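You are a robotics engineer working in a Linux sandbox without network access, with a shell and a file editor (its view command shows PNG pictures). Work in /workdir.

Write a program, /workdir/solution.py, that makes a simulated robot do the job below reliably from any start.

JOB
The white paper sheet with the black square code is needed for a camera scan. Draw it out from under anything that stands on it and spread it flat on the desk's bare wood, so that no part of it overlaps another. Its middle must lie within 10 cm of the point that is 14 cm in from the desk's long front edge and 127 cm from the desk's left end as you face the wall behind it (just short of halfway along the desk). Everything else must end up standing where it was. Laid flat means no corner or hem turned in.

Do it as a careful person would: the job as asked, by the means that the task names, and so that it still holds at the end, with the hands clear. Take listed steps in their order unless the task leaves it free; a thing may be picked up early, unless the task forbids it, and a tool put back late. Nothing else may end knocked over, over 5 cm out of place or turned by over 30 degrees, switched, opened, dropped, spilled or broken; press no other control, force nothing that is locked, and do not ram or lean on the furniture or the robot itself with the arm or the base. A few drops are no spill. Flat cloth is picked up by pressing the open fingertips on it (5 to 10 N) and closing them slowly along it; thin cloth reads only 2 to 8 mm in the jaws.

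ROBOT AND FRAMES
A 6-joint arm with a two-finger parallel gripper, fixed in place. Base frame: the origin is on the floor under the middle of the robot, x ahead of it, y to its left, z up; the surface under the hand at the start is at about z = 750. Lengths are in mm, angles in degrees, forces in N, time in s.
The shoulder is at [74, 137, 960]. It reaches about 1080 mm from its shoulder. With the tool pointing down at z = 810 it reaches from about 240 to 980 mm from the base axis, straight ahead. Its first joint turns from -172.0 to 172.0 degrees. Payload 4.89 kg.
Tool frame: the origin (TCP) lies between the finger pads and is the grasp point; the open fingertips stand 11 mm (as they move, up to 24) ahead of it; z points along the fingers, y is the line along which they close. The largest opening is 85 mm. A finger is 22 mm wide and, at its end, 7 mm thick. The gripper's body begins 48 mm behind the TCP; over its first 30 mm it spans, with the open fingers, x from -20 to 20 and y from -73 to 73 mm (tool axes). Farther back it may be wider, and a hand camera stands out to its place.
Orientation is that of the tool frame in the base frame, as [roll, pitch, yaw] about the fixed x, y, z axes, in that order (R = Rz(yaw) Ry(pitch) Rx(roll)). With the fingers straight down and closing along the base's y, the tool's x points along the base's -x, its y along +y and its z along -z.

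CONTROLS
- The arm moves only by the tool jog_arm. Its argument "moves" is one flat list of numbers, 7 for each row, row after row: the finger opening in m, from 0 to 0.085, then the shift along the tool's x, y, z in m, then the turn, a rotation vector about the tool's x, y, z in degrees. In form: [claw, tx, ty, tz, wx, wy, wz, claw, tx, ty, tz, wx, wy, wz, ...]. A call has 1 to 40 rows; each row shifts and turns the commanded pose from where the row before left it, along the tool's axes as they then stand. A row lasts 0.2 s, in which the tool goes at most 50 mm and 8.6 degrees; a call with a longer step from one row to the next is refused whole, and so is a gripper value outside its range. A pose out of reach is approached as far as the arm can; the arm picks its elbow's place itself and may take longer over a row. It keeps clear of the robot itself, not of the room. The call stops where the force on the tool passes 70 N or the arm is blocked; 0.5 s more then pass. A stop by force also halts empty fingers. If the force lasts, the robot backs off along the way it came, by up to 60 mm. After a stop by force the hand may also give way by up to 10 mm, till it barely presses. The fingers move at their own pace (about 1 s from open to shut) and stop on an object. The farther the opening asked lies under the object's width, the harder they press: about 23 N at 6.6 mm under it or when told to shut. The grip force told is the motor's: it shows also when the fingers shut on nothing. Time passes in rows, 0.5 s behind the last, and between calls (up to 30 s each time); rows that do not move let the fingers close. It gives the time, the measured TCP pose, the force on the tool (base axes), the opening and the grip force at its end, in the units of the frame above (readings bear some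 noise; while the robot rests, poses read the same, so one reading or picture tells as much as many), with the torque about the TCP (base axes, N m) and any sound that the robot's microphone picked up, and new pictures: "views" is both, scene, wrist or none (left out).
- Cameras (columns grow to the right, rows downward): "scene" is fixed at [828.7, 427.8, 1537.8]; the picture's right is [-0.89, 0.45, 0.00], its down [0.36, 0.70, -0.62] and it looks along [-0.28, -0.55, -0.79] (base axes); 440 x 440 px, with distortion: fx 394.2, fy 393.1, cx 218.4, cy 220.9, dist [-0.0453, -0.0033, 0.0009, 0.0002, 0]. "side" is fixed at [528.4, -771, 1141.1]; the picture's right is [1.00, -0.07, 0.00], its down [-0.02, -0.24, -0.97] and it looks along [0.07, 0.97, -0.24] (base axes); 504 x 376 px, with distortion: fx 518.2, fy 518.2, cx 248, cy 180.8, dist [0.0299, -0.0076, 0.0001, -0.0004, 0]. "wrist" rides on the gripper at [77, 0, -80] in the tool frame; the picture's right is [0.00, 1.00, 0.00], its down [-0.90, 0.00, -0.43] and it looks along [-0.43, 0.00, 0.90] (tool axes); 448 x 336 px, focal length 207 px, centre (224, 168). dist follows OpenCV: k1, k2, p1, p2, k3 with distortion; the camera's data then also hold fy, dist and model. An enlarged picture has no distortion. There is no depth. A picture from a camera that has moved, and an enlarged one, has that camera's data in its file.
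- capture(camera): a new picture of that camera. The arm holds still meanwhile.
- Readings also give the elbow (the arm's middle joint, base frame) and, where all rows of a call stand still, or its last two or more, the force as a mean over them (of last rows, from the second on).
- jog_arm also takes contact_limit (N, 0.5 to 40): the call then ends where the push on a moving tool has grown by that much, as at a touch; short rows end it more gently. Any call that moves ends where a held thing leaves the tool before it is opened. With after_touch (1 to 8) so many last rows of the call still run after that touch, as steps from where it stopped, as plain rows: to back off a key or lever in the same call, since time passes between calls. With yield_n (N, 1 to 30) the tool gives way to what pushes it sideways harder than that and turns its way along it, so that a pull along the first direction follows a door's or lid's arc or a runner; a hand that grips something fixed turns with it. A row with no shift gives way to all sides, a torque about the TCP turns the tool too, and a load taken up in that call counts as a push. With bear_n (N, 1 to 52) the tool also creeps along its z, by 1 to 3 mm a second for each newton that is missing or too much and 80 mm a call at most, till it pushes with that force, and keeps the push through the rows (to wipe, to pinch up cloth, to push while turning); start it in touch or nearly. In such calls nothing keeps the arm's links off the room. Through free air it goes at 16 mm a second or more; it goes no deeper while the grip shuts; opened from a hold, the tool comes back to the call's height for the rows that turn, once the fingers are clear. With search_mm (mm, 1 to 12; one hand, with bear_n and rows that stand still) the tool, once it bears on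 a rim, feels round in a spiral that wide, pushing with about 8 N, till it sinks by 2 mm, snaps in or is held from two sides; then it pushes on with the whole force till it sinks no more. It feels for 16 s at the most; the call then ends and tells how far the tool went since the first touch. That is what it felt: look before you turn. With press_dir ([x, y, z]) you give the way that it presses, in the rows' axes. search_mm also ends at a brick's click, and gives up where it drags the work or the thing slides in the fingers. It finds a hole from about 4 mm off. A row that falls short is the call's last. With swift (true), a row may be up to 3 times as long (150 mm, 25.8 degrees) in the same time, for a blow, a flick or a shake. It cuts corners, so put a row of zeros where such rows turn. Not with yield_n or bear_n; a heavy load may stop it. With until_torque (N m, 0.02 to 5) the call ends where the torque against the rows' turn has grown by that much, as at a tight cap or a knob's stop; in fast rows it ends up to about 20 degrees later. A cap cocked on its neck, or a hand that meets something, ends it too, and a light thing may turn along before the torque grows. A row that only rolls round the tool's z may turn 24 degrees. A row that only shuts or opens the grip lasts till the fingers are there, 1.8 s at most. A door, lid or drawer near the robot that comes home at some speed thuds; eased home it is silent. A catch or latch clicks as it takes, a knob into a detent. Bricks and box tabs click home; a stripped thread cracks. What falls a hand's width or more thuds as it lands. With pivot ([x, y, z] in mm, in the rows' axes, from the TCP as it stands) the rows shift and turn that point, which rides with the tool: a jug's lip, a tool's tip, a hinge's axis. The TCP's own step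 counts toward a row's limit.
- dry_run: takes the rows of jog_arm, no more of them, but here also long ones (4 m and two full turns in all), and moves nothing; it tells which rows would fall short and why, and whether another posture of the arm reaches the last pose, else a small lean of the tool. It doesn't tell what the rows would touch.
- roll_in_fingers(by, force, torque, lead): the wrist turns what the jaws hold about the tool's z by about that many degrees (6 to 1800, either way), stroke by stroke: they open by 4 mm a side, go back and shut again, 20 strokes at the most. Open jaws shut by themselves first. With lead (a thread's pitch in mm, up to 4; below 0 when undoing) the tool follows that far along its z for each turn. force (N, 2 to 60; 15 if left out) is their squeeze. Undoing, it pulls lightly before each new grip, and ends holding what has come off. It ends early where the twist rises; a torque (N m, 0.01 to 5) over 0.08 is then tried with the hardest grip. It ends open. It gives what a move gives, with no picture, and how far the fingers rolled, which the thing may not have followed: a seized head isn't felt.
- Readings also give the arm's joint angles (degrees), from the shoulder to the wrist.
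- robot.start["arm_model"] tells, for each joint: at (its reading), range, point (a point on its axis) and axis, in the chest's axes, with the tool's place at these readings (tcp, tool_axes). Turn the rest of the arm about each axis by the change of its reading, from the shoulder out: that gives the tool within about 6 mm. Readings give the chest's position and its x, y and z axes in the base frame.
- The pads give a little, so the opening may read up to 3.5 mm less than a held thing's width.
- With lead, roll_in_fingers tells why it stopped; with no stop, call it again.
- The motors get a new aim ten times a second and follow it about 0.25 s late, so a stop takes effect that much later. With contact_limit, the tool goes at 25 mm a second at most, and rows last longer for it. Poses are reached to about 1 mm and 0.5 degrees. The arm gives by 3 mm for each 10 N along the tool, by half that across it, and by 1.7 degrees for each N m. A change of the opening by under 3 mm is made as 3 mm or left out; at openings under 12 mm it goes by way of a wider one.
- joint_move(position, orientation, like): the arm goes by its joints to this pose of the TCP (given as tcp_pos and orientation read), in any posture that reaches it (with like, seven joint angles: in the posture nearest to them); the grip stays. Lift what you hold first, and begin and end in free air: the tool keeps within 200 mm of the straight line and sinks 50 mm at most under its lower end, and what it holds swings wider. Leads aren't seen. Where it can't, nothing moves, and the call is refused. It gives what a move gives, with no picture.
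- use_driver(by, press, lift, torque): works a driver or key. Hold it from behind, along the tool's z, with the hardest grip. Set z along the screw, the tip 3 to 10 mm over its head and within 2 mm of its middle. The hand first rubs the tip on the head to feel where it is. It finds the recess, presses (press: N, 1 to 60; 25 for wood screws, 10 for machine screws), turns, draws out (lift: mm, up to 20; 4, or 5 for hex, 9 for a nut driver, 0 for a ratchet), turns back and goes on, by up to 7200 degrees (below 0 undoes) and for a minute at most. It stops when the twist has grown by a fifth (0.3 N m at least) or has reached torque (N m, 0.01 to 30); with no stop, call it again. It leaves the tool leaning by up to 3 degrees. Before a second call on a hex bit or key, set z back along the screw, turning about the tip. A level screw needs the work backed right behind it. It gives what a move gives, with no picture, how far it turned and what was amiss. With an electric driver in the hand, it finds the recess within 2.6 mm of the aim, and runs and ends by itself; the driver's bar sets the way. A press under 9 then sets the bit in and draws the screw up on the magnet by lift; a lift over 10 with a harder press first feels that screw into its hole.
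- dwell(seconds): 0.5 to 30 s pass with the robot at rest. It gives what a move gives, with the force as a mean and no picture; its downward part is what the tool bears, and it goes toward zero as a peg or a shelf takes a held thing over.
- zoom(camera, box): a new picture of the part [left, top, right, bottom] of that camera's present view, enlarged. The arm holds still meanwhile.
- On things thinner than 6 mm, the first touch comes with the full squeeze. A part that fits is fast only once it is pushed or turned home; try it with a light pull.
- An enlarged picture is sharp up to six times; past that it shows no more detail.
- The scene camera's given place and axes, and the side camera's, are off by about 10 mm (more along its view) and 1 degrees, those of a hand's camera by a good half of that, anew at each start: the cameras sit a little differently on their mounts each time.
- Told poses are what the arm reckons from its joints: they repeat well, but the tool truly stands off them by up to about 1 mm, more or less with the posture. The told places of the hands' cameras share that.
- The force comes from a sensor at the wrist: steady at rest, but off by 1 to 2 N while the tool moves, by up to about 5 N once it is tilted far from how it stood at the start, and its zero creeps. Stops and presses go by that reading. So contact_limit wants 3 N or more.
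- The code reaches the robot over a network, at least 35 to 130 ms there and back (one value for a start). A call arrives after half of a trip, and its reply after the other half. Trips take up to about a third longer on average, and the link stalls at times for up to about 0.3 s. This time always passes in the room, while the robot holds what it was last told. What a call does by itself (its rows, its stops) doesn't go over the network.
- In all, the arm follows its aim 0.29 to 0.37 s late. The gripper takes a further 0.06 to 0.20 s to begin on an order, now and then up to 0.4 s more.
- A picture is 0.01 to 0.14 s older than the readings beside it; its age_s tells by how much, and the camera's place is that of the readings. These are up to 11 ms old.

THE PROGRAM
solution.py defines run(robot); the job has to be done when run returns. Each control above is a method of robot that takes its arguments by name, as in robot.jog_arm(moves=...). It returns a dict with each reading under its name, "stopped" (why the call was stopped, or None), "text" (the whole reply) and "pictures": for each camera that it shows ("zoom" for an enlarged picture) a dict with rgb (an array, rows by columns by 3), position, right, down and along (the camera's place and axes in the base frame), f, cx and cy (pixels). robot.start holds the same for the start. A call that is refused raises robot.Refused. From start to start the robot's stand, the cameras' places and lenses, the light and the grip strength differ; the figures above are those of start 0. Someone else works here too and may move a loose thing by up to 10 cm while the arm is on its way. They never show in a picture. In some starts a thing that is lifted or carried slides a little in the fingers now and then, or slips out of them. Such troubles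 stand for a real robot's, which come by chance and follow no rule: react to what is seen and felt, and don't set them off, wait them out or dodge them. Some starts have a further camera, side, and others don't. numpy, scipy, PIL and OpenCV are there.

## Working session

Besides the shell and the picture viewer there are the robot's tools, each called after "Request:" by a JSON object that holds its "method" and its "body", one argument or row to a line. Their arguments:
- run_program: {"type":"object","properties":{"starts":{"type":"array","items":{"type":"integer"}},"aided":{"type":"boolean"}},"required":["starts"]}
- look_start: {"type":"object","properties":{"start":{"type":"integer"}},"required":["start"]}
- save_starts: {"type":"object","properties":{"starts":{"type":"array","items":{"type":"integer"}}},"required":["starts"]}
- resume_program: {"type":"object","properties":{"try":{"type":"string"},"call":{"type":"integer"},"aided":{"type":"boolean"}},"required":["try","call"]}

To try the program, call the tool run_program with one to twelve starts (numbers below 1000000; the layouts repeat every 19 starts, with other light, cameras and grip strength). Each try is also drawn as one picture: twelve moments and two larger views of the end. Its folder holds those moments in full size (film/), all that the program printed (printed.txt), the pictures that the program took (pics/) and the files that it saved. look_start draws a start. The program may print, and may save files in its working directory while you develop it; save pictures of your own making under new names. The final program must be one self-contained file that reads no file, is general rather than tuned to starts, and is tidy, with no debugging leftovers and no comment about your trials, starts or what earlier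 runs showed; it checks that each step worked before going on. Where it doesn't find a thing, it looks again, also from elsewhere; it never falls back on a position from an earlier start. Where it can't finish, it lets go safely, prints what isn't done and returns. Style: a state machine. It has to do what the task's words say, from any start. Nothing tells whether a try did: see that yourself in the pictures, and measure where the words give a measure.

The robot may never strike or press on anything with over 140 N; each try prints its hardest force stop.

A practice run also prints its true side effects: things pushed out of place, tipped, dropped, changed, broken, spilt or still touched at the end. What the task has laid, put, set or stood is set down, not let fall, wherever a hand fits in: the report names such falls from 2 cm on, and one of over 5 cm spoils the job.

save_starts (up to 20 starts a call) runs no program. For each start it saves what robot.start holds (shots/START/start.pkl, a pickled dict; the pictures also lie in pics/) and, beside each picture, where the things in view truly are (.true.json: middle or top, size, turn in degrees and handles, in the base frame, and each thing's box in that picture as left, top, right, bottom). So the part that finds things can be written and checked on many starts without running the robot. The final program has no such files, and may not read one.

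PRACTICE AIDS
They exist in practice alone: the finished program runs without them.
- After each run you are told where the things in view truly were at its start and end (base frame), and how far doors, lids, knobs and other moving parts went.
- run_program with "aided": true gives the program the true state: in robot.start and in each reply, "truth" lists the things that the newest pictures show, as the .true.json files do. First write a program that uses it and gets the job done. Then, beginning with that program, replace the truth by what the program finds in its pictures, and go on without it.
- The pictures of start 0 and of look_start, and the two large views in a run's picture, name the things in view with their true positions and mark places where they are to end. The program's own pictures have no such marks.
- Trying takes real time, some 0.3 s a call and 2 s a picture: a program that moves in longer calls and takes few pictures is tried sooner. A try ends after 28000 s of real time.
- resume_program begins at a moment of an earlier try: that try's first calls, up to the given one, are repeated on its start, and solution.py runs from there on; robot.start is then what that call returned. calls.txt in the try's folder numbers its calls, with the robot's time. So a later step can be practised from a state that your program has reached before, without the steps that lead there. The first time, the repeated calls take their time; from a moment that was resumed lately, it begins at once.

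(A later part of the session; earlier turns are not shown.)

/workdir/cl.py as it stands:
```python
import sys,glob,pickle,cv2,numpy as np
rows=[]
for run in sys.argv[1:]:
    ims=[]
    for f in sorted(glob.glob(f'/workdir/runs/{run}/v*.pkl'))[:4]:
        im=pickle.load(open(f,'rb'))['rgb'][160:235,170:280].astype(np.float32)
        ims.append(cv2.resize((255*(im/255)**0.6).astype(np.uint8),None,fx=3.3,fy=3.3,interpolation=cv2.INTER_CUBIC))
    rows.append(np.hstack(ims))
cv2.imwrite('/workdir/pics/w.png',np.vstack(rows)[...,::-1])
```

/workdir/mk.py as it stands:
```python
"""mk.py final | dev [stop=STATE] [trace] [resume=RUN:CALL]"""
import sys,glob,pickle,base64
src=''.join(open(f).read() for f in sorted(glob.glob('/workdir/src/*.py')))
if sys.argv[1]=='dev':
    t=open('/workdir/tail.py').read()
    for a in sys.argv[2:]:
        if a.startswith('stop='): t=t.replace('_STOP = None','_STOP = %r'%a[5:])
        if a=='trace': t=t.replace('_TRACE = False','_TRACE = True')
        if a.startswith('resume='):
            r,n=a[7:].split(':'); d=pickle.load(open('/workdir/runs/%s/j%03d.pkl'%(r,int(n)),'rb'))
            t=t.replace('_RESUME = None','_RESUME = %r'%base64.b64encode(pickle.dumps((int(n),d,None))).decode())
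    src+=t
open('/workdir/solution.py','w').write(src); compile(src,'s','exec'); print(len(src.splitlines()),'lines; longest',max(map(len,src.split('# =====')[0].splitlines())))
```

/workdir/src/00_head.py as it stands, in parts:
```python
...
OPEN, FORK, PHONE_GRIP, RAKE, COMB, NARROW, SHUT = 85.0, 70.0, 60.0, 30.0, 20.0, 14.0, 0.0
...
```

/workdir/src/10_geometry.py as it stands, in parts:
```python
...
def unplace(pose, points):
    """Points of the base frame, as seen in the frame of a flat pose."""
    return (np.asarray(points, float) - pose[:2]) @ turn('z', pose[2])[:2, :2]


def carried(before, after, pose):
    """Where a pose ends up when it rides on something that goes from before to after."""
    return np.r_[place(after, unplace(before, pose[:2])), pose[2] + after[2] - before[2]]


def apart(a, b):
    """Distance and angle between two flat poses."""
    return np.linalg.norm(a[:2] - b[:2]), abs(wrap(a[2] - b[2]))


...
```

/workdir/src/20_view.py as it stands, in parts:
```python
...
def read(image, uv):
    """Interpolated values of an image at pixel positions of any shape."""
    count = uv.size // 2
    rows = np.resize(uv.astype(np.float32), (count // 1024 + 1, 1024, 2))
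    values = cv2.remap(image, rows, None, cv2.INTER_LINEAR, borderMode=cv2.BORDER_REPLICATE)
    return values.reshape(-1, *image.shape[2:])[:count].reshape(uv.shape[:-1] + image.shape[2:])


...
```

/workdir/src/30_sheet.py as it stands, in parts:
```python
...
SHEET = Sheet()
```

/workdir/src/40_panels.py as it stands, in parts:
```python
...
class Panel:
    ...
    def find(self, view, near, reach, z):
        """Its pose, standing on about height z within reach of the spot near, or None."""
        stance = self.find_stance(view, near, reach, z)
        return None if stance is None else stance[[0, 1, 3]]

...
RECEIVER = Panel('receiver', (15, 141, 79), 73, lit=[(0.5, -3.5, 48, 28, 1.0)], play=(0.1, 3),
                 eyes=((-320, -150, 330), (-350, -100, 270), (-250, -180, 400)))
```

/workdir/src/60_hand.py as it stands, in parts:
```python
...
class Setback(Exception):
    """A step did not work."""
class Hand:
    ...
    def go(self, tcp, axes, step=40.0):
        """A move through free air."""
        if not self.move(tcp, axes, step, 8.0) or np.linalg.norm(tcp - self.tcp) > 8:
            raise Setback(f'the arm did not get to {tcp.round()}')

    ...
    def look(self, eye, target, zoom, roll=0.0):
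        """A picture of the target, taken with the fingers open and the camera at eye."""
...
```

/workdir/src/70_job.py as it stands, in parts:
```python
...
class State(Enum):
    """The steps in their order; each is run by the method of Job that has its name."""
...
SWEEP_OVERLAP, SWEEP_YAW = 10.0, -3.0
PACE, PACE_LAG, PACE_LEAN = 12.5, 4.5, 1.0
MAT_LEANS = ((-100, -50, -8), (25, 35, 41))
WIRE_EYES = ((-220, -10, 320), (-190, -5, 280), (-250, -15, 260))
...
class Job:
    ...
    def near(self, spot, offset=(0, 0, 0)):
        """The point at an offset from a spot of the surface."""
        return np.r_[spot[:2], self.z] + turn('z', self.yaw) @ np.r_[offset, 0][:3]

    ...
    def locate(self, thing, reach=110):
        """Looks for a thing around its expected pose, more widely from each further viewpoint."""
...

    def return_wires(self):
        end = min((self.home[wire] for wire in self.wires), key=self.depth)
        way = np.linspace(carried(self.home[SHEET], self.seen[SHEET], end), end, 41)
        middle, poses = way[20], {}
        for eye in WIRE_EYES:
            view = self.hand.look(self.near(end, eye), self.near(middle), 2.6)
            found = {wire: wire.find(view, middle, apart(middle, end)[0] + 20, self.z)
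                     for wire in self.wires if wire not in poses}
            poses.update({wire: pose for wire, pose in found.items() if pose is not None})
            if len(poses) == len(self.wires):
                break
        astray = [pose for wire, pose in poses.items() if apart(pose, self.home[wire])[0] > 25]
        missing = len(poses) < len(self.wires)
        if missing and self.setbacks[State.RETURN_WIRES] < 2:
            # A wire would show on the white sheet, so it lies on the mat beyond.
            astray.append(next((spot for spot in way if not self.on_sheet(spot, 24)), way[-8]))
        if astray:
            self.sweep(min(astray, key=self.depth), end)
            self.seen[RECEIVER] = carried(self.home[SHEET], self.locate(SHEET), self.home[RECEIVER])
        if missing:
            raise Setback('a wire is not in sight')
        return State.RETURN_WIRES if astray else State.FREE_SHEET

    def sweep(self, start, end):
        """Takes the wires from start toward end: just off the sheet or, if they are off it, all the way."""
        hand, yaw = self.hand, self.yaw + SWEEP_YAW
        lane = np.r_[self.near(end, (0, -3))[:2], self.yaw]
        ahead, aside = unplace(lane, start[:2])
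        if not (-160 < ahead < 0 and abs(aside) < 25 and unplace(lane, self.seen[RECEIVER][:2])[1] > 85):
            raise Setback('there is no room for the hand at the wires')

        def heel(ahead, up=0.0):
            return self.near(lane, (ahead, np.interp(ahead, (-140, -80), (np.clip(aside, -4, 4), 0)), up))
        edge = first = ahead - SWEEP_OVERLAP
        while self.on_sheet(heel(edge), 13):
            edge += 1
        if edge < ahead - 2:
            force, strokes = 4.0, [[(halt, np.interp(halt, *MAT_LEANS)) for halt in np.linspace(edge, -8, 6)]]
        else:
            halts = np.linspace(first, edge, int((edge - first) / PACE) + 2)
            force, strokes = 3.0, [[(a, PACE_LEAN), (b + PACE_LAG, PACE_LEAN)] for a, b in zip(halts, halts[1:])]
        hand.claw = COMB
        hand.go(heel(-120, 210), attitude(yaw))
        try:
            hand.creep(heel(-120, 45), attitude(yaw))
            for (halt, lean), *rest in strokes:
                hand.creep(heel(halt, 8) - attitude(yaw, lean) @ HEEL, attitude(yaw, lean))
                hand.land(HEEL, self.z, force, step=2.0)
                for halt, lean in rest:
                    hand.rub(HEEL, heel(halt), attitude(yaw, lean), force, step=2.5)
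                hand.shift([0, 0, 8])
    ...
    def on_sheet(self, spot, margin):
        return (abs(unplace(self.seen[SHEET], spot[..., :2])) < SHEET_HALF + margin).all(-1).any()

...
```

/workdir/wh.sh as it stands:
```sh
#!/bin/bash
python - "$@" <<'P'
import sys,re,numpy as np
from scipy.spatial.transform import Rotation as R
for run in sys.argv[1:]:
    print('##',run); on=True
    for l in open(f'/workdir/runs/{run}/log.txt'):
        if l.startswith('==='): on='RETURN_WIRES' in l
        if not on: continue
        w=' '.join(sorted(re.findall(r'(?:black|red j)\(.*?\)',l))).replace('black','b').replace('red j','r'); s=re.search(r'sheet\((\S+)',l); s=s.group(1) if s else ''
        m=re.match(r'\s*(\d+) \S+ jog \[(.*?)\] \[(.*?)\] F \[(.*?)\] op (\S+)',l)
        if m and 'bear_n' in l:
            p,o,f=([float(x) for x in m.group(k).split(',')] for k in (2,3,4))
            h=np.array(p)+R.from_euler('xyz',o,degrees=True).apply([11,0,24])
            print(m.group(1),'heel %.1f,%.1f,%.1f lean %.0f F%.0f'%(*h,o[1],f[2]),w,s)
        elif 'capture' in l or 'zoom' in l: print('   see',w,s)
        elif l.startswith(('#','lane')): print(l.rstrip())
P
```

Request:
{"method": "run_program", "body": {
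  "starts": [26,27,28,29,30,31],
  "aided": true
}}

```text
start 26: the program ran to its end; ended at 255 s after 149 calls; force stops 0; side effects: phone was pushed out of place; picture: runs/067_start26/film.png
truly, at the start (base frame, mm): marker sheet middle [917.0, -37.0, 753.0], its own corners [[877.0, 140.0, 753.0], [763.0, -134.0, 753.0], [957.0, -215.0, 753.0], [1071.0, 59.0, 754.0]], 100% lying open; desk front strip top [600.0, -420.0, 750.0], turned -90.0 degrees; propeller nut middle [659.0, 297.0, 907.0], turned -90.0 degrees; aisle side heavy motor middle [659.0, 297.0, 860.0], turned to -0.0 degrees (shut 0.0, open 360.0)
truly, at the end (base frame, mm): marker sheet middle [784.0, -32.0, 752.0], its own corners [[752.0, 147.0, 755.0], [626.0, -122.0, 750.0], [816.0, -211.0, 753.0], [942.0, 58.0, 753.0]], 100% lying open; inner whip aerial middle [832.0, 34.0, 875.0], turned to -0.2 degrees (shut 0.0, open 75.0); propeller nut middle [1034.0, -36.0, 911.0], turned -90.0 degrees; outer whip aerial middle [835.0, 110.0, 877.0], turned to -0.2 degrees (shut 0.0, open 75.0); receiver power button middle [809.0, 14.0, 825.0], slid to -0.0 (shut 0.0, open 1.0); receiver search button middle [805.0, 14.0, 811.0], slid to -0.0 (shut 0.0, open 1.0); inner heavy motor middle [1034.0, -36.0, 864.0], turned to 0.0 degrees (shut 0.0, open 360.0); lock nut middle [856.0, -206.0, 877.0], turned -90.0 degrees; aisle side propeller middle [850.0, -190.0, 870.0], turned -90.0 degrees; aisle side small motor middle [856.0, -206.0, 857.0], turned to -0.0 degrees (shut 0.0, open 360.0); video receiver middle [811.0, 76.0, 793.0], turned -92.0 degrees; receiver stand middle [850.0, 75.0, 770.0], turned to 58.0 degrees (shut 0.0, open 58.0); inner small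 motor middle [1070.0, -82.0, 857.0], turned to -0.0 degrees (shut 0.0, open 360.0); cream flight battery middle [983.0, -191.0, 881.0], turned -90.0 degrees; battery strap middle [1008.0, -234.0, 901.0], turned to -0.0 degrees (shut 0.0, open 150.0); black jumper wire middle [1003.0, -26.0, 754.0]
truly, parts that move: aisle side heavy motor turns from 0 (shut) to 360 (open) degrees: -0 at the start, -0 to -0 on the way, -0 at the end; aisle side small motor turns from 0 (shut) to 360 (open) degrees: 0 at the start, 0 to 0 on the way, -0 at the end; battery strap turns from 0 (shut) to 150 (open) degrees: -0 at the start, -0 to -0 on the way, -0 at the end; outer small motor turns from 0 (shut) to 360 (open) degrees: -0 at the start, -0 to -0 on the way, 0 at the end; phone stand turns from 0 (shut) to 44 (open) degrees: 44 at the start, 43.8 to 44 on the way, 43.8 at the end; inner whip aerial turns from 0 (shut) to 75 (open) degrees: -0 at the start, -0.2 to -0 on the way, -0.2 at the end; receiver power button slides from 0 (shut) to 1 (open) mm: -0 at the start, -0 to -0 on the way, -0 at the end; receiver search button slides from 0 (shut) to 1 (open) mm: -0 at the start, -0 to -0 on the way, -0 at the end
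Setback in putting the wires back: a wire is not in sight.
Done: the sheet lies flat in its place and the other things are back where they were.

start 27: the program ran to its end; ended at 255 s after 149 calls; force stops 0; side effects: phone was pushed out of place; picture: runs/067_start27/film.png
truly, at the start (base frame, mm): marker sheet middle [917.0, 13.0, 753.0], its own corners [[877.0, 190.0, 753.0], [763.0, -84.0, 753.0], [957.0, -165.0, 753.0], [1071.0, 109.0, 754.0]], 100% lying open; desk front strip top [600.0, -370.0, 750.0], turned -90.0 degrees; propeller nut middle [659.0, 347.0, 907.0], turned -90.0 degrees; aisle side heavy motor middle [659.0, 347.0, 860.0], turned to -0.0 degrees (shut 0.0, open 360.0); usb stick middle [844.0, 244.0, 758.0], turned -4.0 degrees; outer whip aerial middle [961.0, 157.0, 877.0], turned to -0.0 degrees (shut 0.0, open 75.0); inner whip aerial middle [962.0, 81.0, 875.0], turned to -0.0 degrees (shut 0.0, open 75.0)
truly, at the end (base frame, mm): marker sheet middle [783.0, 19.0, 752.0], its own corners [[752.0, 198.0, 754.0], [624.0, -70.0, 750.0], [813.0, -161.0, 753.0], [942.0, 107.0, 753.0]], 100% lying open; inner whip aerial middle [832.0, 84.0, 875.0], turned to -0.1 degrees (shut 0.0, open 75.0); propeller nut middle [1034.0, 14.0, 911.0], turned -90.0 degrees; outer whip aerial middle [835.0, 161.0, 877.0], turned to -0.2 degrees (shut 0.0, open 75.0); receiver power button middle [809.0, 65.0, 825.0], slid to -0.0 (shut 0.0, open 1.0); receiver search button middle [805.0, 65.0, 811.0], slid to -0.0 (shut 0.0, open 1.0); inner heavy motor middle [1034.0, 14.0, 864.0], turned to 0.0 degrees (shut 0.0, open 360.0); receiver band button middle [800.0, 65.0, 798.0], slid to -0.0 (shut 0.0, open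 1.0); lock nut middle [856.0, -156.0, 877.0], turned -90.0 degrees; aisle side propeller middle [850.0, -140.0, 870.0], turned -90.0 degrees; aisle side small motor middle [856.0, -156.0, 857.0], turned to 0.0 degrees (shut 0.0, open 360.0); video receiver middle [811.0, 127.0, 793.0], turned -92.0 degrees; receiver stand middle [850.0, 125.0, 770.0], turned to 58.0 degrees (shut 0.0, open 58.0); inner small motor middle [1071.0, -32.0, 857.0], turned to -0.0 degrees (shut 0.0, open 360.0); cream flight battery middle [984.0, -141.0, 881.0], turned -90.0 degrees; battery strap middle [1008.0, -184.0, 901.0], turned to -0.0 degrees (shut 0.0, open 150.0)
truly, parts that move: aisle side heavy motor turns from 0 (shut) to 360 (open) degrees: -0 at the start, -0 to -0 on the way, 0 at the end; outer whip aerial turns from 0 (shut) to 75 (open) degrees: -0 at the start, -0.2 to -0 on the way, -0.2 at the end; inner whip aerial turns from 0 (shut) to 75 (open) degrees: -0 at the start, -0.1 to -0 on the way, -0.1 at the end; aisle side small motor turns from 0 (shut) to 360 (open) degrees: 0 at the start, 0 to 0 on the way, 0 at the end; battery strap turns from 0 (shut) to 150 (open) degrees: -0 at the start, -0 to -0 on the way, -0 at the end; phone stand turns from 0 (shut) to 44 (open) degrees: 44 at the start, 43.8 to 44 on the way, 43.8 at the end; receiver power button slides from 0 (shut) to 1 (open) mm: -0 at the start, -0 to -0 on the way, -0 at the end; receiver search button slides from 0 (shut) to 1 (open) mm: -0 at the start, -0 to -0 on the way, -0 at the end
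Setback in putting the wires back: a wire is not in sight.
Done: the sheet lies flat in its place and the other things are back where they were.

start 28: the program ran to its end; ended at 264 s after 149 calls; force stops 0; side effects: phone was pushed out of place; picture: runs/067_start28/film.png
truly, at the start (base frame, mm): marker sheet middle [917.0, 63.0, 753.0], its own corners [[877.0, 240.0, 753.0], [763.0, -34.0, 753.0], [957.0, -115.0, 753.0], [1071.0, 159.0, 754.0]], 100% lying open; desk front strip top [600.0, -320.0, 750.0], turned -90.0 degrees
truly, at the end (base frame, mm): marker sheet middle [781.0, 69.0, 752.0], its own corners [[755.0, 249.0, 754.0], [620.0, -15.0, 750.0], [807.0, -111.0, 753.0], [942.0, 153.0, 753.0]], 100% lying open; desk front strip top [600.0, -320.0, 750.0], turned -90.0 degrees; inner whip aerial middle [832.0, 133.0, 875.0], turned to -0.2 degrees (shut 0.0, open 75.0); propeller nut middle [1034.0, 64.0, 911.0], turned -90.0 degrees; outer whip aerial middle [837.0, 210.0, 877.0], turned to -0.2 degrees (shut 0.0, open 75.0); receiver power button middle [808.0, 115.0, 825.0], slid to -0.0 (shut 0.0, open 1.0); receiver search button middle [804.0, 115.0, 811.0], slid to -0.0 (shut 0.0, open 1.0); inner heavy motor middle [1034.0, 64.0, 864.0], turned to -0.0 degrees (shut 0.0, open 360.0); receiver band button middle [800.0, 115.0, 798.0], slid to -0.0 (shut 0.0, open 1.0); lock nut middle [856.0, -106.0, 877.0], turned -90.0 degrees; aisle side propeller middle [850.0, -90.0, 870.0], turned -90.0 degrees; receiver channel button middle [796.0, 115.0, 784.0], slid to -0.0 (shut 0.0, open 1.0); aisle side small motor middle [856.0, -106.0, 857.0], turned to 0.0 degrees (shut 0.0, open 360.0); video receiver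 middle [812.0, 176.0, 793.0], turned -93.0 degrees; inner small motor middle [1071.0, 18.0, 857.0], turned to 0.0 degrees (shut 0.0, open 360.0); receiver stand middle [851.0, 174.0, 770.0], turned to 58.0 degrees (shut 0.0, open 58.0)
truly, parts that move: aisle side small motor turns from 0 (shut) to 360 (open) degrees: 0 at the start, 0 to 0 on the way, 0 at the end; battery strap turns from 0 (shut) to 150 (open) degrees: -0 at the start, -0 to -0 on the way, -0 at the end; receiver search button slides from 0 (shut) to 1 (open) mm: -0 at the start, -0 to -0 on the way, -0 at the end; outer small motor turns from 0 (shut) to 360 (open) degrees: -0 at the start, -0 to -0 on the way, 0 at the end; receiver band button slides from 0 (shut) to 1 (open) mm: -0 at the start, -0 to -0 on the way, -0 at the end; phone stand turns from 0 (shut) to 44 (open) degrees: 44 at the start, 43.8 to 44 on the way, 44 at the end; inner whip aerial turns from 0 (shut) to 75 (open) degrees: -0 at the start, -0.2 to -0 on the way, -0.2 at the end; receiver channel button slides from 0 (shut) to 1 (open) mm: -0 at the start, -0 to -0 on the way, -0 at the end
Done: the sheet lies flat in its place and the other things are back where they were.

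start 29: the program ran to its end; ended at 247 s after 149 calls; force stops 0; side effects: phone was pushed out of place; picture: runs/067_start29/film.png
truly, at the start (base frame, mm): marker sheet middle [917.0, -37.0, 753.0], its own corners [[877.0, 140.0, 753.0], [763.0, -134.0, 753.0], [957.0, -215.0, 753.0], [1071.0, 60.0, 754.0]], 100% lying open; desk front strip top [600.0, -420.0, 750.0], turned -90.0 degrees; propeller nut middle [659.0, 297.0, 907.0], turned -90.0 degrees; lock nut middle [857.0, -206.0, 877.0], turned -90.0 degrees; aisle side propeller middle [851.0, -190.0, 870.0], turned -90.0 degrees; aisle side small motor middle [857.0, -206.0, 857.0], turned to 0.0 degrees (shut 0.0, open 360.0); aisle side heavy motor middle [659.0, 297.0, 860.0], turned to -0.0 degrees (shut 0.0, open 360.0); phone middle [930.0, -76.0, 828.0], turned -93.0 degrees
truly, at the end (base frame, mm): marker sheet middle [785.0, -32.0, 752.0], its own corners [[752.0, 147.0, 753.0], [627.0, -122.0, 750.0], [817.0, -211.0, 753.0], [943.0, 58.0, 753.0]], 100% lying open; desk front strip top [600.0, -420.0, 750.0], turned -90.0 degrees; inner whip aerial middle [833.0, 34.0, 875.0], turned to -0.2 degrees (shut 0.0, open 75.0); propeller nut middle [1034.0, -36.0, 911.0], turned -90.0 degrees; outer whip aerial middle [836.0, 111.0, 877.0], turned to -0.2 degrees (shut 0.0, open 75.0); receiver power button middle [810.0, 15.0, 825.0], slid to -0.0 (shut 0.0, open 1.0); inner heavy motor middle [1034.0, -36.0, 864.0], turned to 0.0 degrees (shut 0.0, open 360.0); lock nut middle [856.0, -206.0, 877.0], turned -90.0 degrees; aisle side propeller middle [850.0, -190.0, 870.0], turned -90.0 degrees; aisle side small motor middle [856.0, -206.0, 857.0], turned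 to -0.0 degrees (shut 0.0, open 360.0); video receiver middle [811.0, 77.0, 793.0], turned -92.0 degrees; inner small motor middle [1071.0, -82.0, 857.0], turned to -0.0 degrees (shut 0.0, open 360.0); receiver stand middle [851.0, 75.0, 770.0], turned to 58.0 degrees (shut 0.0, open 58.0); cream flight battery middle [984.0, -190.0, 881.0], turned -90.0 degrees; battery strap middle [1008.0, -233.0, 901.0], turned to -0.0 degrees (shut 0.0, open 150.0); black jumper wire middle [1003.0, -25.0, 754.0]
truly, parts that move: aisle side small motor turns from 0 (shut) to 360 (open) degrees: 0 at the start, 0 to 0 on the way, -0 at the end; aisle side heavy motor turns from 0 (shut) to 360 (open) degrees: -0 at the start, -0 to -0 on the way, -0 at the end; battery strap turns from 0 (shut) to 150 (open) degrees: -0 at the start, -0 to -0 on the way, -0 at the end; phone stand turns from 0 (shut) to 44 (open) degrees: 44 at the start, 43.8 to 44 on the way, 43.8 at the end; inner whip aerial turns from 0 (shut) to 75 (open) degrees: -0 at the start, -0.2 to -0 on the way, -0.2 at the end; outer small motor turns from 0 (shut) to 360 (open) degrees: -0 at the start, -0 to -0 on the way, -0 at the end; receiver power button slides from 0 (shut) to 1 (open) mm: -0 at the start, -0 to -0 on the way, -0 at the end; receiver search button slides from 0 (shut) to 1 (open) mm: -0 at the start, -0 to -0 on the way, -0 at the end
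Setback in putting the wires back: a wire is not in sight.
Done: the sheet lies flat in its place and the other things are back where they were.

start 30: the program ran to its end; ended at 249 s after 151 calls; force stops 0; side effects: phone was pushed out of place; picture: runs/067_start30/film.png
truly, at the start (base frame, mm): marker sheet middle [917.0, 13.0, 753.0], its own corners [[877.0, 190.0, 753.0], [763.0, -84.0, 753.0], [957.0, -165.0, 753.0], [1071.0, 110.0, 754.0]], 100% lying open; desk front strip top [600.0, -370.0, 750.0], turned -90.0 degrees; propeller nut middle [659.0, 347.0, 907.0], turned -90.0 degrees; lock nut middle [857.0, -156.0, 877.0], turned -90.0 degrees; aisle side propeller middle [851.0, -140.0, 870.0], turned -90.0 degrees; aisle side small motor middle [857.0, -156.0, 857.0], turned to 0.0 degrees (shut 0.0, open 360.0); aisle side heavy motor middle [659.0, 347.0, 860.0], turned to -0.0 degrees (shut 0.0, open 360.0)
truly, at the end (base frame, mm): marker sheet middle [784.0, 20.0, 752.0], its own corners [[754.0, 199.0, 754.0], [626.0, -69.0, 750.0], [815.0, -160.0, 753.0], [943.0, 108.0, 753.0]], 100% lying open; desk front strip top [600.0, -370.0, 750.0], turned -90.0 degrees; inner whip aerial middle [833.0, 85.0, 875.0], turned to -0.2 degrees (shut 0.0, open 75.0); propeller nut middle [1034.0, 14.0, 911.0], turned -90.0 degrees; outer whip aerial middle [836.0, 162.0, 877.0], turned to -0.2 degrees (shut 0.0, open 75.0); receiver power button middle [810.0, 66.0, 825.0], slid to -0.0 (shut 0.0, open 1.0); inner heavy motor middle [1034.0, 14.0, 864.0], turned to -0.0 degrees (shut 0.0, open 360.0); lock nut middle [856.0, -156.0, 877.0], turned -90.0 degrees; aisle side propeller middle [850.0, -140.0,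 870.0], turned -90.0 degrees; aisle side small motor middle [856.0, -156.0, 857.0], turned to -0.0 degrees (shut 0.0, open 360.0); video receiver middle [812.0, 128.0, 793.0], turned -92.0 degrees; receiver stand middle [852.0, 126.0, 770.0], turned to 58.0 degrees (shut 0.0, open 58.0); inner small motor middle [1071.0, -32.0, 857.0], turned to -0.0 degrees (shut 0.0, open 360.0); cream flight battery middle [984.0, -140.0, 881.0], turned -90.0 degrees; battery strap middle [1008.0, -183.0, 901.0], turned to -0.0 degrees (shut 0.0, open 150.0); black jumper wire middle [1001.0, 25.0, 754.0]
truly, parts that move: aisle side small motor turns from 0 (shut) to 360 (open) degrees: 0 at the start, 0 to 0 on the way, -0 at the end; aisle side heavy motor turns from 0 (shut) to 360 (open) degrees: -0 at the start, -0 to -0 on the way, 0 at the end; battery strap turns from 0 (shut) to 150 (open) degrees: -0 at the start, -0 to -0 on the way, -0 at the end; outer small motor turns from 0 (shut) to 360 (open) degrees: -0 at the start, -0 to -0 on the way, -0 at the end; phone stand turns from 0 (shut) to 44 (open) degrees: 44 at the start, 43.8 to 44 on the way, 43.8 at the end; inner whip aerial turns from 0 (shut) to 75 (open) degrees: -0 at the start, -0.2 to -0 on the way, -0.2 at the end; receiver power button slides from 0 (shut) to 1 (open) mm: -0 at the start, -0 to -0 on the way, -0 at the end; receiver search button slides from 0 (shut) to 1 (open) mm: -0 at the start, -0 to -0 on the way, -0 at the end
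Setback in putting the wires back: a wire is not in sight.
Done: the sheet lies flat in its place and the other things are back where they were.

start 31: the program ran to its end; ended at 285 s after 170 calls; force stops 0; side effects: phone was pushed out of place; picture: runs/067_start31/film.png
truly, at the start (base frame, mm): marker sheet middle [917.0, 63.0, 753.0], its own corners [[877.0, 240.0, 753.0], [763.0, -34.0, 753.0], [957.0, -115.0, 753.0], [1071.0, 159.0, 754.0]], 100% lying open; desk front strip top [600.0, -320.0, 750.0], turned -90.0 degrees; lock nut middle [857.0, -106.0, 877.0], turned -90.0 degrees; aisle side propeller middle [851.0, -90.0, 870.0], turned -90.0 degrees; aisle side small motor middle [857.0, -106.0, 857.0], turned to 0.0 degrees (shut 0.0, open 360.0); phone middle [930.0, 24.0, 828.0], turned -93.0 degrees; outer propeller middle [947.0, -293.0, 870.0], turned -90.0 degrees; outer small motor middle [959.0, -283.0, 857.0], turned to -0.0 degrees (shut 0.0, open 360.0)
truly, at the end (base frame, mm): marker sheet middle [787.0, 70.0, 752.0], its own corners [[753.0, 248.0, 753.0], [630.0, -22.0, 750.0], [821.0, -109.0, 753.0], [944.0, 162.0, 753.0]], 100% lying open; desk front strip top [600.0, -320.0, 750.0], turned -90.0 degrees; inner whip aerial middle [841.0, 136.0, 875.0], turned to -0.2 degrees (shut 0.0, open 75.0); propeller nut middle [1034.0, 64.0, 911.0], turned -90.0 degrees; receiver power button middle [821.0, 114.0, 825.0], slid to -0.0 (shut 0.0, open 1.0); outer whip aerial middle [835.0, 213.0, 877.0], turned to -0.2 degrees (shut 0.0, open 75.0); receiver search button middle [817.0, 114.0, 811.0], slid to -0.0 (shut 0.0, open 1.0); inner heavy motor middle [1034.0, 64.0, 864.0], turned to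 0.0 degrees (shut 0.0, open 360.0); receiver band button middle [812.0, 114.0, 798.0], slid to -0.0 (shut 0.0, open 1.0); lock nut middle [856.0, -106.0, 877.0], turned -90.0 degrees; aisle side propeller middle [850.0, -90.0, 870.0], turned -90.0 degrees; aisle side small motor middle [856.0, -106.0, 857.0], turned to 0.0 degrees (shut 0.0, open 360.0); video receiver middle [815.0, 176.0, 793.0], turned -85.0 degrees; inner small motor middle [1071.0, 18.0, 857.0], turned to 0.0 degrees (shut 0.0, open 360.0); receiver stand middle [855.0, 179.0, 770.0], turned to 58.0 degrees (shut 0.0, open 58.0); cream flight battery middle [983.0, -91.0, 881.0], turned -90.0 degrees
truly, parts that move: aisle side small motor turns from 0 (shut) to 360 (open) degrees: 0 at the start, 0 to 0 on the way, 0 at the end; outer small motor turns from 0 (shut) to 360 (open) degrees: -0 at the start, -0 to -0 on the way, -0 at the end; battery strap turns from 0 (shut) to 150 (open) degrees: -0 at the start, -0 to -0 on the way, -0 at the end; phone stand turns from 0 (shut) to 44 (open) degrees: 44 at the start, 43.8 to 44 on the way, 44 at the end; inner whip aerial turns from 0 (shut) to 75 (open) degrees: -0 at the start, -0.2 to -0 on the way, -0.2 at the end; receiver power button slides from 0 (shut) to 1 (open) mm: -0 at the start, -0 to -0 on the way, -0 at the end; receiver search button slides from 0 (shut) to 1 (open) mm: -0 at the start, -0 to -0 on the way, -0 at the end; receiver band button slides from 0 (shut) to 1 (open) mm: -0 at the start, -0 to -0 on the way, -0 at the end
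The phone has slipped; taking a new hold.
Setback in putting the wires back: a wire is not in sight.
Done: the sheet lies flat in its place and the other things are back where they were.
```

```bash
cd /workdir && ./wh.sh 067_start26 067_start27 067_start28 067_start29 067_start30 067_start31 2>&1 | sed 's/ top75[45]//g' | cut -c1-130
```

```text
## 067_start26
   see b(874,-23,754 a-8) r(885,-25,754 a-6) 783,-32,-25.0
103 heel 874.1,-16.1,754.3 lean 1 F4 b(874,-23,754 a-8) r(885,-25,754 a-7) 783,-32,-25.0
104 heel 889.6,-16.5,754.3 lean 1 F5 b(890,-23,755 a-8 top756) r(899,-25,754 a-8) 783,-32,-25.1
108 heel 885.8,-17.6,754.1 lean 1 F3 b(890,-23,754 a-8 top756) r(899,-25,754 a-8) 783,-32,-25.1
109 heel 899.9,-17.6,754.6 lean 1 F2 b(903,-23,754 a-11 top756) r(907,-25,754 a-16) 783,-32,-25.1
113 heel 896.6,-16.9,754.5 lean 1 F3 b(902,-23,754 a-11) r(908,-24,754 a-16) 783,-32,-25.1
114 heel 912.3,-18.9,754.1 lean 1 F4 b(914,-25,754 a-9 top756) r(917,-26,754 a-11 top756) 784,-32,-25.1
118 heel 907.4,-17.8,754.5 lean 1 F3 b(914,-25,754 a-8) r(917,-26,754 a-11) 784,-32,-25.1
119 heel 922.2,-19.3,754.2 lean 1 F4 b(927,-26,754 a-8) r(930,-28,754 a-11) 784,-32,-25.0
   see  784,-32,-25.0
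   see b(927,-26,754 a-8) r(929,-28,754 a-10) 784,-32,-25.0
   see b(927,-26,754 a-8) r(929,-28,754 a-10) 784,-32,-25.0
   see b(927,-26,754 a-8) r(929,-28,754 a-10) 784,-32,-25.0
136 heel 921.6,-19.2,753.0 lean 26 F5 b(927,-26,754 a-8) r(929,-28,754 a-10) 784,-32,-25.0
137 heel 938.5,-19.7,753.2 lean 29 F5 b(932,-26,754 a-11) r(934,-28,754 a-13) 784,-32,-25.1
138 heel 958.3,-19.6,753.1 lean 33 F4 b(951,-26,754 a-12) r(953,-28,754 a-14) 784,-32,-25.1
139 heel 975.1,-19.5,752.9 lean 36 F4 b(967,-26,754 a-13) r(969,-28,754 a-15) 784,-32,-25.1
140 heel 993.3,-19.6,753.2 lean 39 F4 b(985,-26,754 a-13) r(987,-28,754 a-16) 784,-32,-25.1
141 heel 1011.1,-20.3,753.1 lean 41 F3 b(1003,-26,754 a-12) r(1005,-29,754 a-15) 784,-32,-25.1
   see  784,-32,-25.1
   see b(1003,-26,754 a-12) r(1005,-29,754 a-15) 784,-32,-25.1
## 067_start27
   see b(874,27,754 a-9) r(885,25,754 a-8) 782,18,-25.5
103 heel 874.5,32.7,754.7 lean 1 F4 b(874,27,755 a-9 top756) r(885,25,754 a-8) 782,18,-25.5
104 heel 889.6,32.0,754.6 lean 1 F4 b(889,27,755 a-9 top756) r(898,24,754 a-9) 782,18,-25.6
108 heel 885.8,32.2,754.7 lean 1 F2 b(889,27,754 a-9 top756) r(898,24,754 a-10) 782,18,-25.6
109 heel 901.0,31.3,754.5 lean 1 F1 b(903,27,754 a-9) r(906,25,754 a-11) 782,18,-25.6
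113 heel 896.6,31.8,754.4 lean 1 F4 b(903,27,755 a-9 top757) r(906,25,754 a-11 top756) 782,18,-25.6
114 heel 911.3,31.0,754.6 lean 1 F3 b(912,26,755 a-7 top756) r(915,24,754 a-9 top756) 782,18,-25.5
118 heel 907.7,31.4,754.4 lean 1 F3 b(912,26,754 a-7 top756) r(915,24,754 a-9) 782,18,-25.5
119 heel 922.0,29.2,754.3 lean 1 F6 b(925,25,755 a-5 top758) r(927,23,755 a-8 top757) 783,18,-25.6
   see  783,18,-25.6
   see b(925,25,754 a-5) r(927,23,754 a-7) 783,18,-25.6
   see b(925,25,754 a-5) r(927,23,754 a-7) 783,18,-25.6
   see b(925,25,754 a-5) r(927,23,754 a-7) 783,18,-25.6
136 heel 924.6,29.9,753.0 lean 26 F6 b(925,25,754 a-5) r(927,23,754 a-7) 783,18,-25.6
137 heel 941.0,30.2,753.3 lean 29 F5 b(935,25,754 a-7) r(937,23,754 a-10) 783,18,-25.6
138 heel 959.5,29.4,753.2 lean 33 F4 b(953,24,754 a-8) r(955,22,754 a-11) 783,18,-25.6
139 heel 975.5,29.1,753.3 lean 36 F4 b(969,24,754 a-9) r(971,22,754 a-11) 783,18,-25.6
140 heel 993.9,29.4,753.2 lean 38 F3 b(987,24,754 a-9) r(989,22,754 a-11) 783,18,-25.6
141 heel 1011.1,30.1,753.1 lean 41 F3 b(1004,25,754 a-8) r(1006,22,754 a-11) 783,18,-25.6
   see  783,18,-25.6
   see b(1004,25,754 a-7) r(1006,22,754 a-11) 783,18,-25.6
## 067_start28
   see b(874,75,754 a-10) r(885,72,754 a-9) 779,69,-27.0
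103 heel 873.0,80.1,755.5 lean 1 F4 b(874,75,755 a-10 top756) r(885,72,754 a-9) 779,69,-27.0
104 heel 888.4,80.7,755.6 lean 1 F2 b(889,75,754 a-10) r(899,73,754 a-14) 780,69,-27.1
108 heel 884.2,81.0,755.4 lean 1 F2 b(889,75,755 a-10 top756) r(899,73,754 a-13) 780,69,-27.1
109 heel 899.2,80.3,755.8 lean 1 F1 b(904,75,754 a-11) r(910,73,754 a-18) 780,69,-27.0
113 heel 895.2,80.6,755.2 lean 1 F4 b(904,75,754 a-10) r(910,73,754 a-17) 780,69,-27.1
114 heel 911.3,79.8,755.7 lean 1 F2 b(918,75,754 a-13) r(921,73,754 a-16) 781,69,-27.2
118 heel 907.2,80.4,755.5 lean 1 F2 b(918,75,755 a-12 top756) r(921,73,754 a-16) 781,69,-27.1
119 heel 922.7,80.2,755.9 lean 1 F2 b(931,76,754 a-15) r(933,72,754 a-18) 781,69,-27.1
   see  781,69,-27.1
   see b(931,76,754 a-14) 781,69,-27.1
   see b(931,76,754 a-14) r(933,72,754 a-18) 781,69,-27.1
   see b(931,76,754 a-14) r(933,72,754 a-18) 781,69,-27.1
136 heel 933.0,80.6,754.4 lean 27 F5 b(931,76,754 a-14) r(933,72,754 a-18) 781,69,-27.1
137 heel 948.5,80.2,754.5 lean 30 F3 b(941,75,754 a-12) r(943,71,754 a-16) 781,69,-27.1
138 heel 965.0,79.9,754.6 lean 34 F3 b(957,75,754 a-13) r(959,71,754 a-18) 781,69,-27.1
139 heel 981.7,80.2,754.6 lean 36 F3 b(973,75,754 a-13) r(975,71,754 a-18) 781,69,-27.1
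140 heel 997.4,80.2,754.6 lean 39 F5 b(988,75,754 a-13) r(990,70,754 a-18) 781,69,-27.1
141 heel 1014.5,79.4,754.9 lean 41 F4 b(1006,75,754 a-13) r(1007,70,754 a-18) 781,69,-27.1
   see  781,69,-27.1
   see  781,69,-27.1
## 067_start29
   see b(876,-23,754 a-9) r(887,-26,754 a-7) 783,-32,-25.1
103 heel 875.3,-17.7,754.4 lean 1 F4 b(876,-23,755 a-8 top756) r(887,-26,754 a-7) 783,-32,-25.1
104 heel 888.6,-18.1,753.9 lean 1 F4 b(889,-23,755 a-9 top756) r(899,-26,754 a-8) 783,-32,-25.1
108 heel 885.4,-17.4,754.0 lean 1 F4 b(889,-23,755 a-9 top756) r(899,-26,754 a-8) 783,-32,-25.1
109 heel 899.5,-19.5,753.9 lean 1 F4 b(903,-25,755 a-10 top756) r(907,-26,754 a-14 top756) 784,-32,-25.0
113 heel 895.5,-18.2,754.1 lean 1 F3 b(903,-25,754 a-9 top756) r(907,-26,754 a-13) 784,-32,-25.1
114 heel 910.1,-18.9,754.1 lean 1 F4 b(915,-25,755 a-10 top756) r(918,-26,755 a-13 top756) 784,-32,-25.1
118 heel 906.5,-19.1,753.8 lean 1 F4 b(915,-25,754 a-9) r(918,-26,754 a-12 top756) 784,-32,-25.1
119 heel 920.4,-20.3,753.8 lean 1 F6 b(925,-26,755 a-8 top757) r(928,-27,755 a-10 top758) 784,-32,-25.1
   see  784,-32,-25.1
   see b(925,-26,754 a-7) r(928,-27,754 a-10) 784,-32,-25.1
   see b(925,-26,754 a-7) r(928,-27,754 a-10) 784,-32,-25.1
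   see b(925,-26,754 a-7) r(928,-27,754 a-10) 784,-32,-25.1
136 heel 922.1,-20.8,753.0 lean 26 F5 b(925,-26,754 a-7) r(928,-27,754 a-10) 784,-32,-25.1
137 heel 940.0,-20.8,752.8 lean 29 F4 b(934,-25,754 a-12) r(936,-27,754 a-13) 785,-32,-25.0
138 heel 957.7,-21.2,752.8 lean 33 F4 b(951,-25,754 a-12) r(953,-28,754 a-13) 785,-32,-25.0
139 heel 975.6,-21.5,752.9 lean 36 F6 b(968,-26,754 a-11) r(970,-28,754 a-13) 785,-32,-25.0
140 heel 994.0,-20.9,752.9 lean 39 F2 b(987,-25,754 a-11) r(989,-28,754 a-12) 785,-32,-25.0
141 heel 1010.6,-20.7,752.8 lean 41 F2 b(1003,-25,754 a-11) r(1005,-27,754 a-12) 785,-32,-25.0
   see  785,-32,-25.0
   see b(1003,-25,754 a-11) r(1005,-27,754 a-13) 785,-32,-25.0
## 067_start30
   see b(876,28,754 a-9) r(887,26,754 a-7) 783,20,-25.4
105 heel 875.2,33.3,754.5 lean 1 F3 b(876,28,755 a-9 top756) r(887,26,754 a-7) 783,20,-25.4
106 heel 890.6,32.4,754.5 lean 1 F6 b(889,28,755 a-8 top758) r(898,25,754 a-10) 784,20,-25.4
110 heel 886.4,32.5,754.4 lean 1 F3 b(889,28,755 a-8 top756) r(898,25,754 a-10) 784,20,-25.4
111 heel 902.9,31.6,754.4 lean 1 F3 b(903,28,754 a-12 top756) r(906,26,754 a-15) 784,20,-25.5
115 heel 898.2,31.7,754.3 lean 1 F3 b(903,28,754 a-12 top756) r(906,26,754 a-15) 784,20,-25.5
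116 heel 914.5,31.0,754.5 lean 1 F2 b(910,28,754 a-12) r(912,25,754 a-15) 784,20,-25.4
120 heel 910.7,31.3,754.5 lean 1 F3 b(910,28,754 a-11) r(912,25,754 a-14) 784,20,-25.4
121 heel 926.5,30.3,754.6 lean 1 F1 b(919,27,754 a-9) r(921,24,754 a-12) 784,20,-25.4
   see  784,20,-25.4
   see b(919,27,754 a-8) r(921,24,754 a-12) 784,20,-25.4
   see b(919,27,754 a-8) r(921,24,754 a-12) 784,20,-25.4
   see b(919,27,754 a-8) r(921,24,754 a-12) 784,20,-25.4
138 heel 921.5,30.2,753.1 lean 26 F4 b(919,27,754 a-8) r(921,24,754 a-12) 784,20,-25.4
139 heel 938.4,29.6,753.1 lean 30 F4 b(933,26,754 a-5) r(935,23,754 a-8) 784,20,-25.5
140 heel 955.8,29.5,753.3 lean 33 F4 b(950,25,754 a-5) r(952,23,754 a-8) 784,20,-25.5
141 heel 973.0,29.9,753.1 lean 36 F4 b(967,26,754 a-6) r(969,23,754 a-9) 784,20,-25.5
142 heel 990.2,29.7,753.2 lean 39 F5 b(983,26,754 a-6) r(986,23,754 a-9) 784,20,-25.5
143 heel 1007.6,29.6,752.9 lean 41 F4 b(1001,25,754 a-6) r(1003,22,754 a-10) 784,20,-25.5
   see  784,20,-25.5
   see b(1001,25,754 a-6) r(1003,22,754 a-10) 784,20,-25.5
## 067_start31
   see b(879,80,754 a-8) r(890,77,754 a-7) 786,70,-24.7
124 heel 878.5,82.3,754.5 lean 1 F4 b(879,80,754 a-8) r(890,77,754 a-6) 786,70,-24.7
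125 heel 893.1,82.0,754.6 lean 1 F1 b(892,80,754 a-7) r(899,78,754 a-7) 786,70,-24.5
129 heel 888.6,81.7,754.3 lean 1 F3 b(892,80,754 a-7) r(899,78,754 a-7) 786,70,-24.5
130 heel 902.7,81.1,754.4 lean 1 F2 b(904,79,754 a-6 top756) r(909,78,754 a-11) 786,70,-24.5
134 heel 899.5,81.5,754.1 lean 1 F4 b(904,79,754 a-6) r(909,78,754 a-11) 786,70,-24.6
135 heel 912.5,79.7,754.5 lean 1 F2 b(911,78,754 a-5) r(915,77,754 a-9) 787,70,-24.5
139 heel 909.3,81.1,754.3 lean 1 F3 b(912,78,754 a-5) r(915,77,754 a-8 top756) 787,70,-24.5
140 heel 922.4,80.3,754.4 lean 1 F4 b(923,77,754 a-6) r(926,76,754 a-7 top756) 787,70,-24.5
   see  787,70,-24.5
   see b(923,77,754 a-5) r(926,76,754 a-7) 787,70,-24.5
   see b(923,77,754 a-5) r(926,76,754 a-7) 787,70,-24.5
   see b(923,77,754 a-5) r(926,76,754 a-7) 787,70,-24.5
157 heel 926.1,78.1,753.2 lean 26 F4 b(923,77,755 a-5 top758) r(926,76,754 a-7) 787,70,-24.5
158 heel 942.5,78.6,753.1 lean 30 F3 b(937,77,755 a-1 top759) r(940,76,754 a-2) 787,70,-24.5
159 heel 960.3,78.5,753.1 lean 33 F2 b(955,77,755 a1 top759) r(957,76,754 a-2) 787,70,-24.5
160 heel 978.3,78.6,753.1 lean 36 F2 b(973,77,755 a1 top759) r(975,75,754 a-2) 787,70,-24.5
161 heel 994.7,78.3,753.0 lean 38 F2 b(989,77,755 a2 top758) r(991,75,754 a-3) 787,70,-24.5
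162 heel 1012.4,78.8,753.1 lean 41 F5 b(1007,77,755 a2 top759) r(1009,75,754 a-4) 787,70,-24.5
   see  787,70,-24.5
   see b(1007,77,755 a2 top759) r(1009,75,754 a-3) 787,70,-24.5
```

```bash
cd /workdir && python - <<'P'
p='src/70_job.py'; s=open(p).read()
a=s.index('    def return_wires(self'); b=s.index('        hand.claw = COMB\n        hand.go(heel(-120, 210)')
s=s[:a]+'''    def return_wires(self):
        end = min((self.home[wire] for wire in self.wires), key=self.depth)
        middle, poses = (carried(self.home[SHEET], self.seen[SHEET], end) + end) / 2, {}
        for eye in WIRE_EYES:
            view = self.hand.look(self.near(end, eye), self.near(middle), 2.6)
            found = {wire: wire.find(view, middle, apart(middle, end)[0] + 20, self.z)
                     for wire in self.wires if wire not in poses}
            poses.update({wire: pose for wire, pose in found.items() if pose is not None})
            if len(poses) == len(self.wires):
                break
        astray = [pose for wire, pose in poses.items() if apart(pose, self.home[wire])[0] > 25]
        if not astray and len(poses) == len(self.wires):
            return State.FREE_SHEET
        # A wire would show on the white sheet, so one that is not seen lies on the dark mat and is swept for.
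        if astray or self.setbacks[State.RETURN_WIRES] < 2:
            self.sweep(min(astray, key=self.depth, default=end), end)
            self.seen[RECEIVER] = carried(self.home[SHEET], self.locate(SHEET), self.home[RECEIVER])
        if not astray:
            raise Setback('a wire is not in sight')
        return State.RETURN_WIRES

    def sweep(self, start, end):
        """Takes the wires from start to just off the sheet or, if they are off it, from its edge to end."""
        hand, yaw = self.hand, self.yaw + SWEEP_YAW
        lane = np.r_[self.near(end, (0, -3))[:2], self.yaw]
        ahead, aside = unplace(lane, start[:2])
        if not (-160 < ahead < 1 and abs(aside) < 25 and unplace(lane, self.seen[RECEIVER][:2])[1] > 85):
            raise Setback('there is no room for the hand at the wires')

        def heel(ahead, up=0.0):
            return self.near(lane, (ahead, np.interp(ahead, (-140, -80), (np.clip(aside, -4, 4), 0)), up))
        edge = next((halt for halt in range(-150, -30) if not self.on_sheet(heel(halt), 14)), None)
        if edge is None:
            raise Setback("the sheet still covers the wires' place")
        if ahead > edge + 2:
            force, strokes = 4.0, [[(halt, np.interp(halt, *MAT_LEANS)) for halt in np.linspace(edge, -8, 6)]]
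        else:
            halts = np.linspace(ahead - SWEEP_OVERLAP, edge, int((edge - ahead + SWEEP_OVERLAP) / PACE) + 2)
            force, strokes = 3.0, [[(a, PACE_LEAN), (b + PACE_LAG, PACE_LEAN)] for a, b in zip(halts, halts[1:])]
'''+s[b:]
open(p,'w').write(s)
P
python mk.py dev trace stop=FREE_SHEET; python cl.py 067_start31
```

```text
1318 lines; longest 113
```

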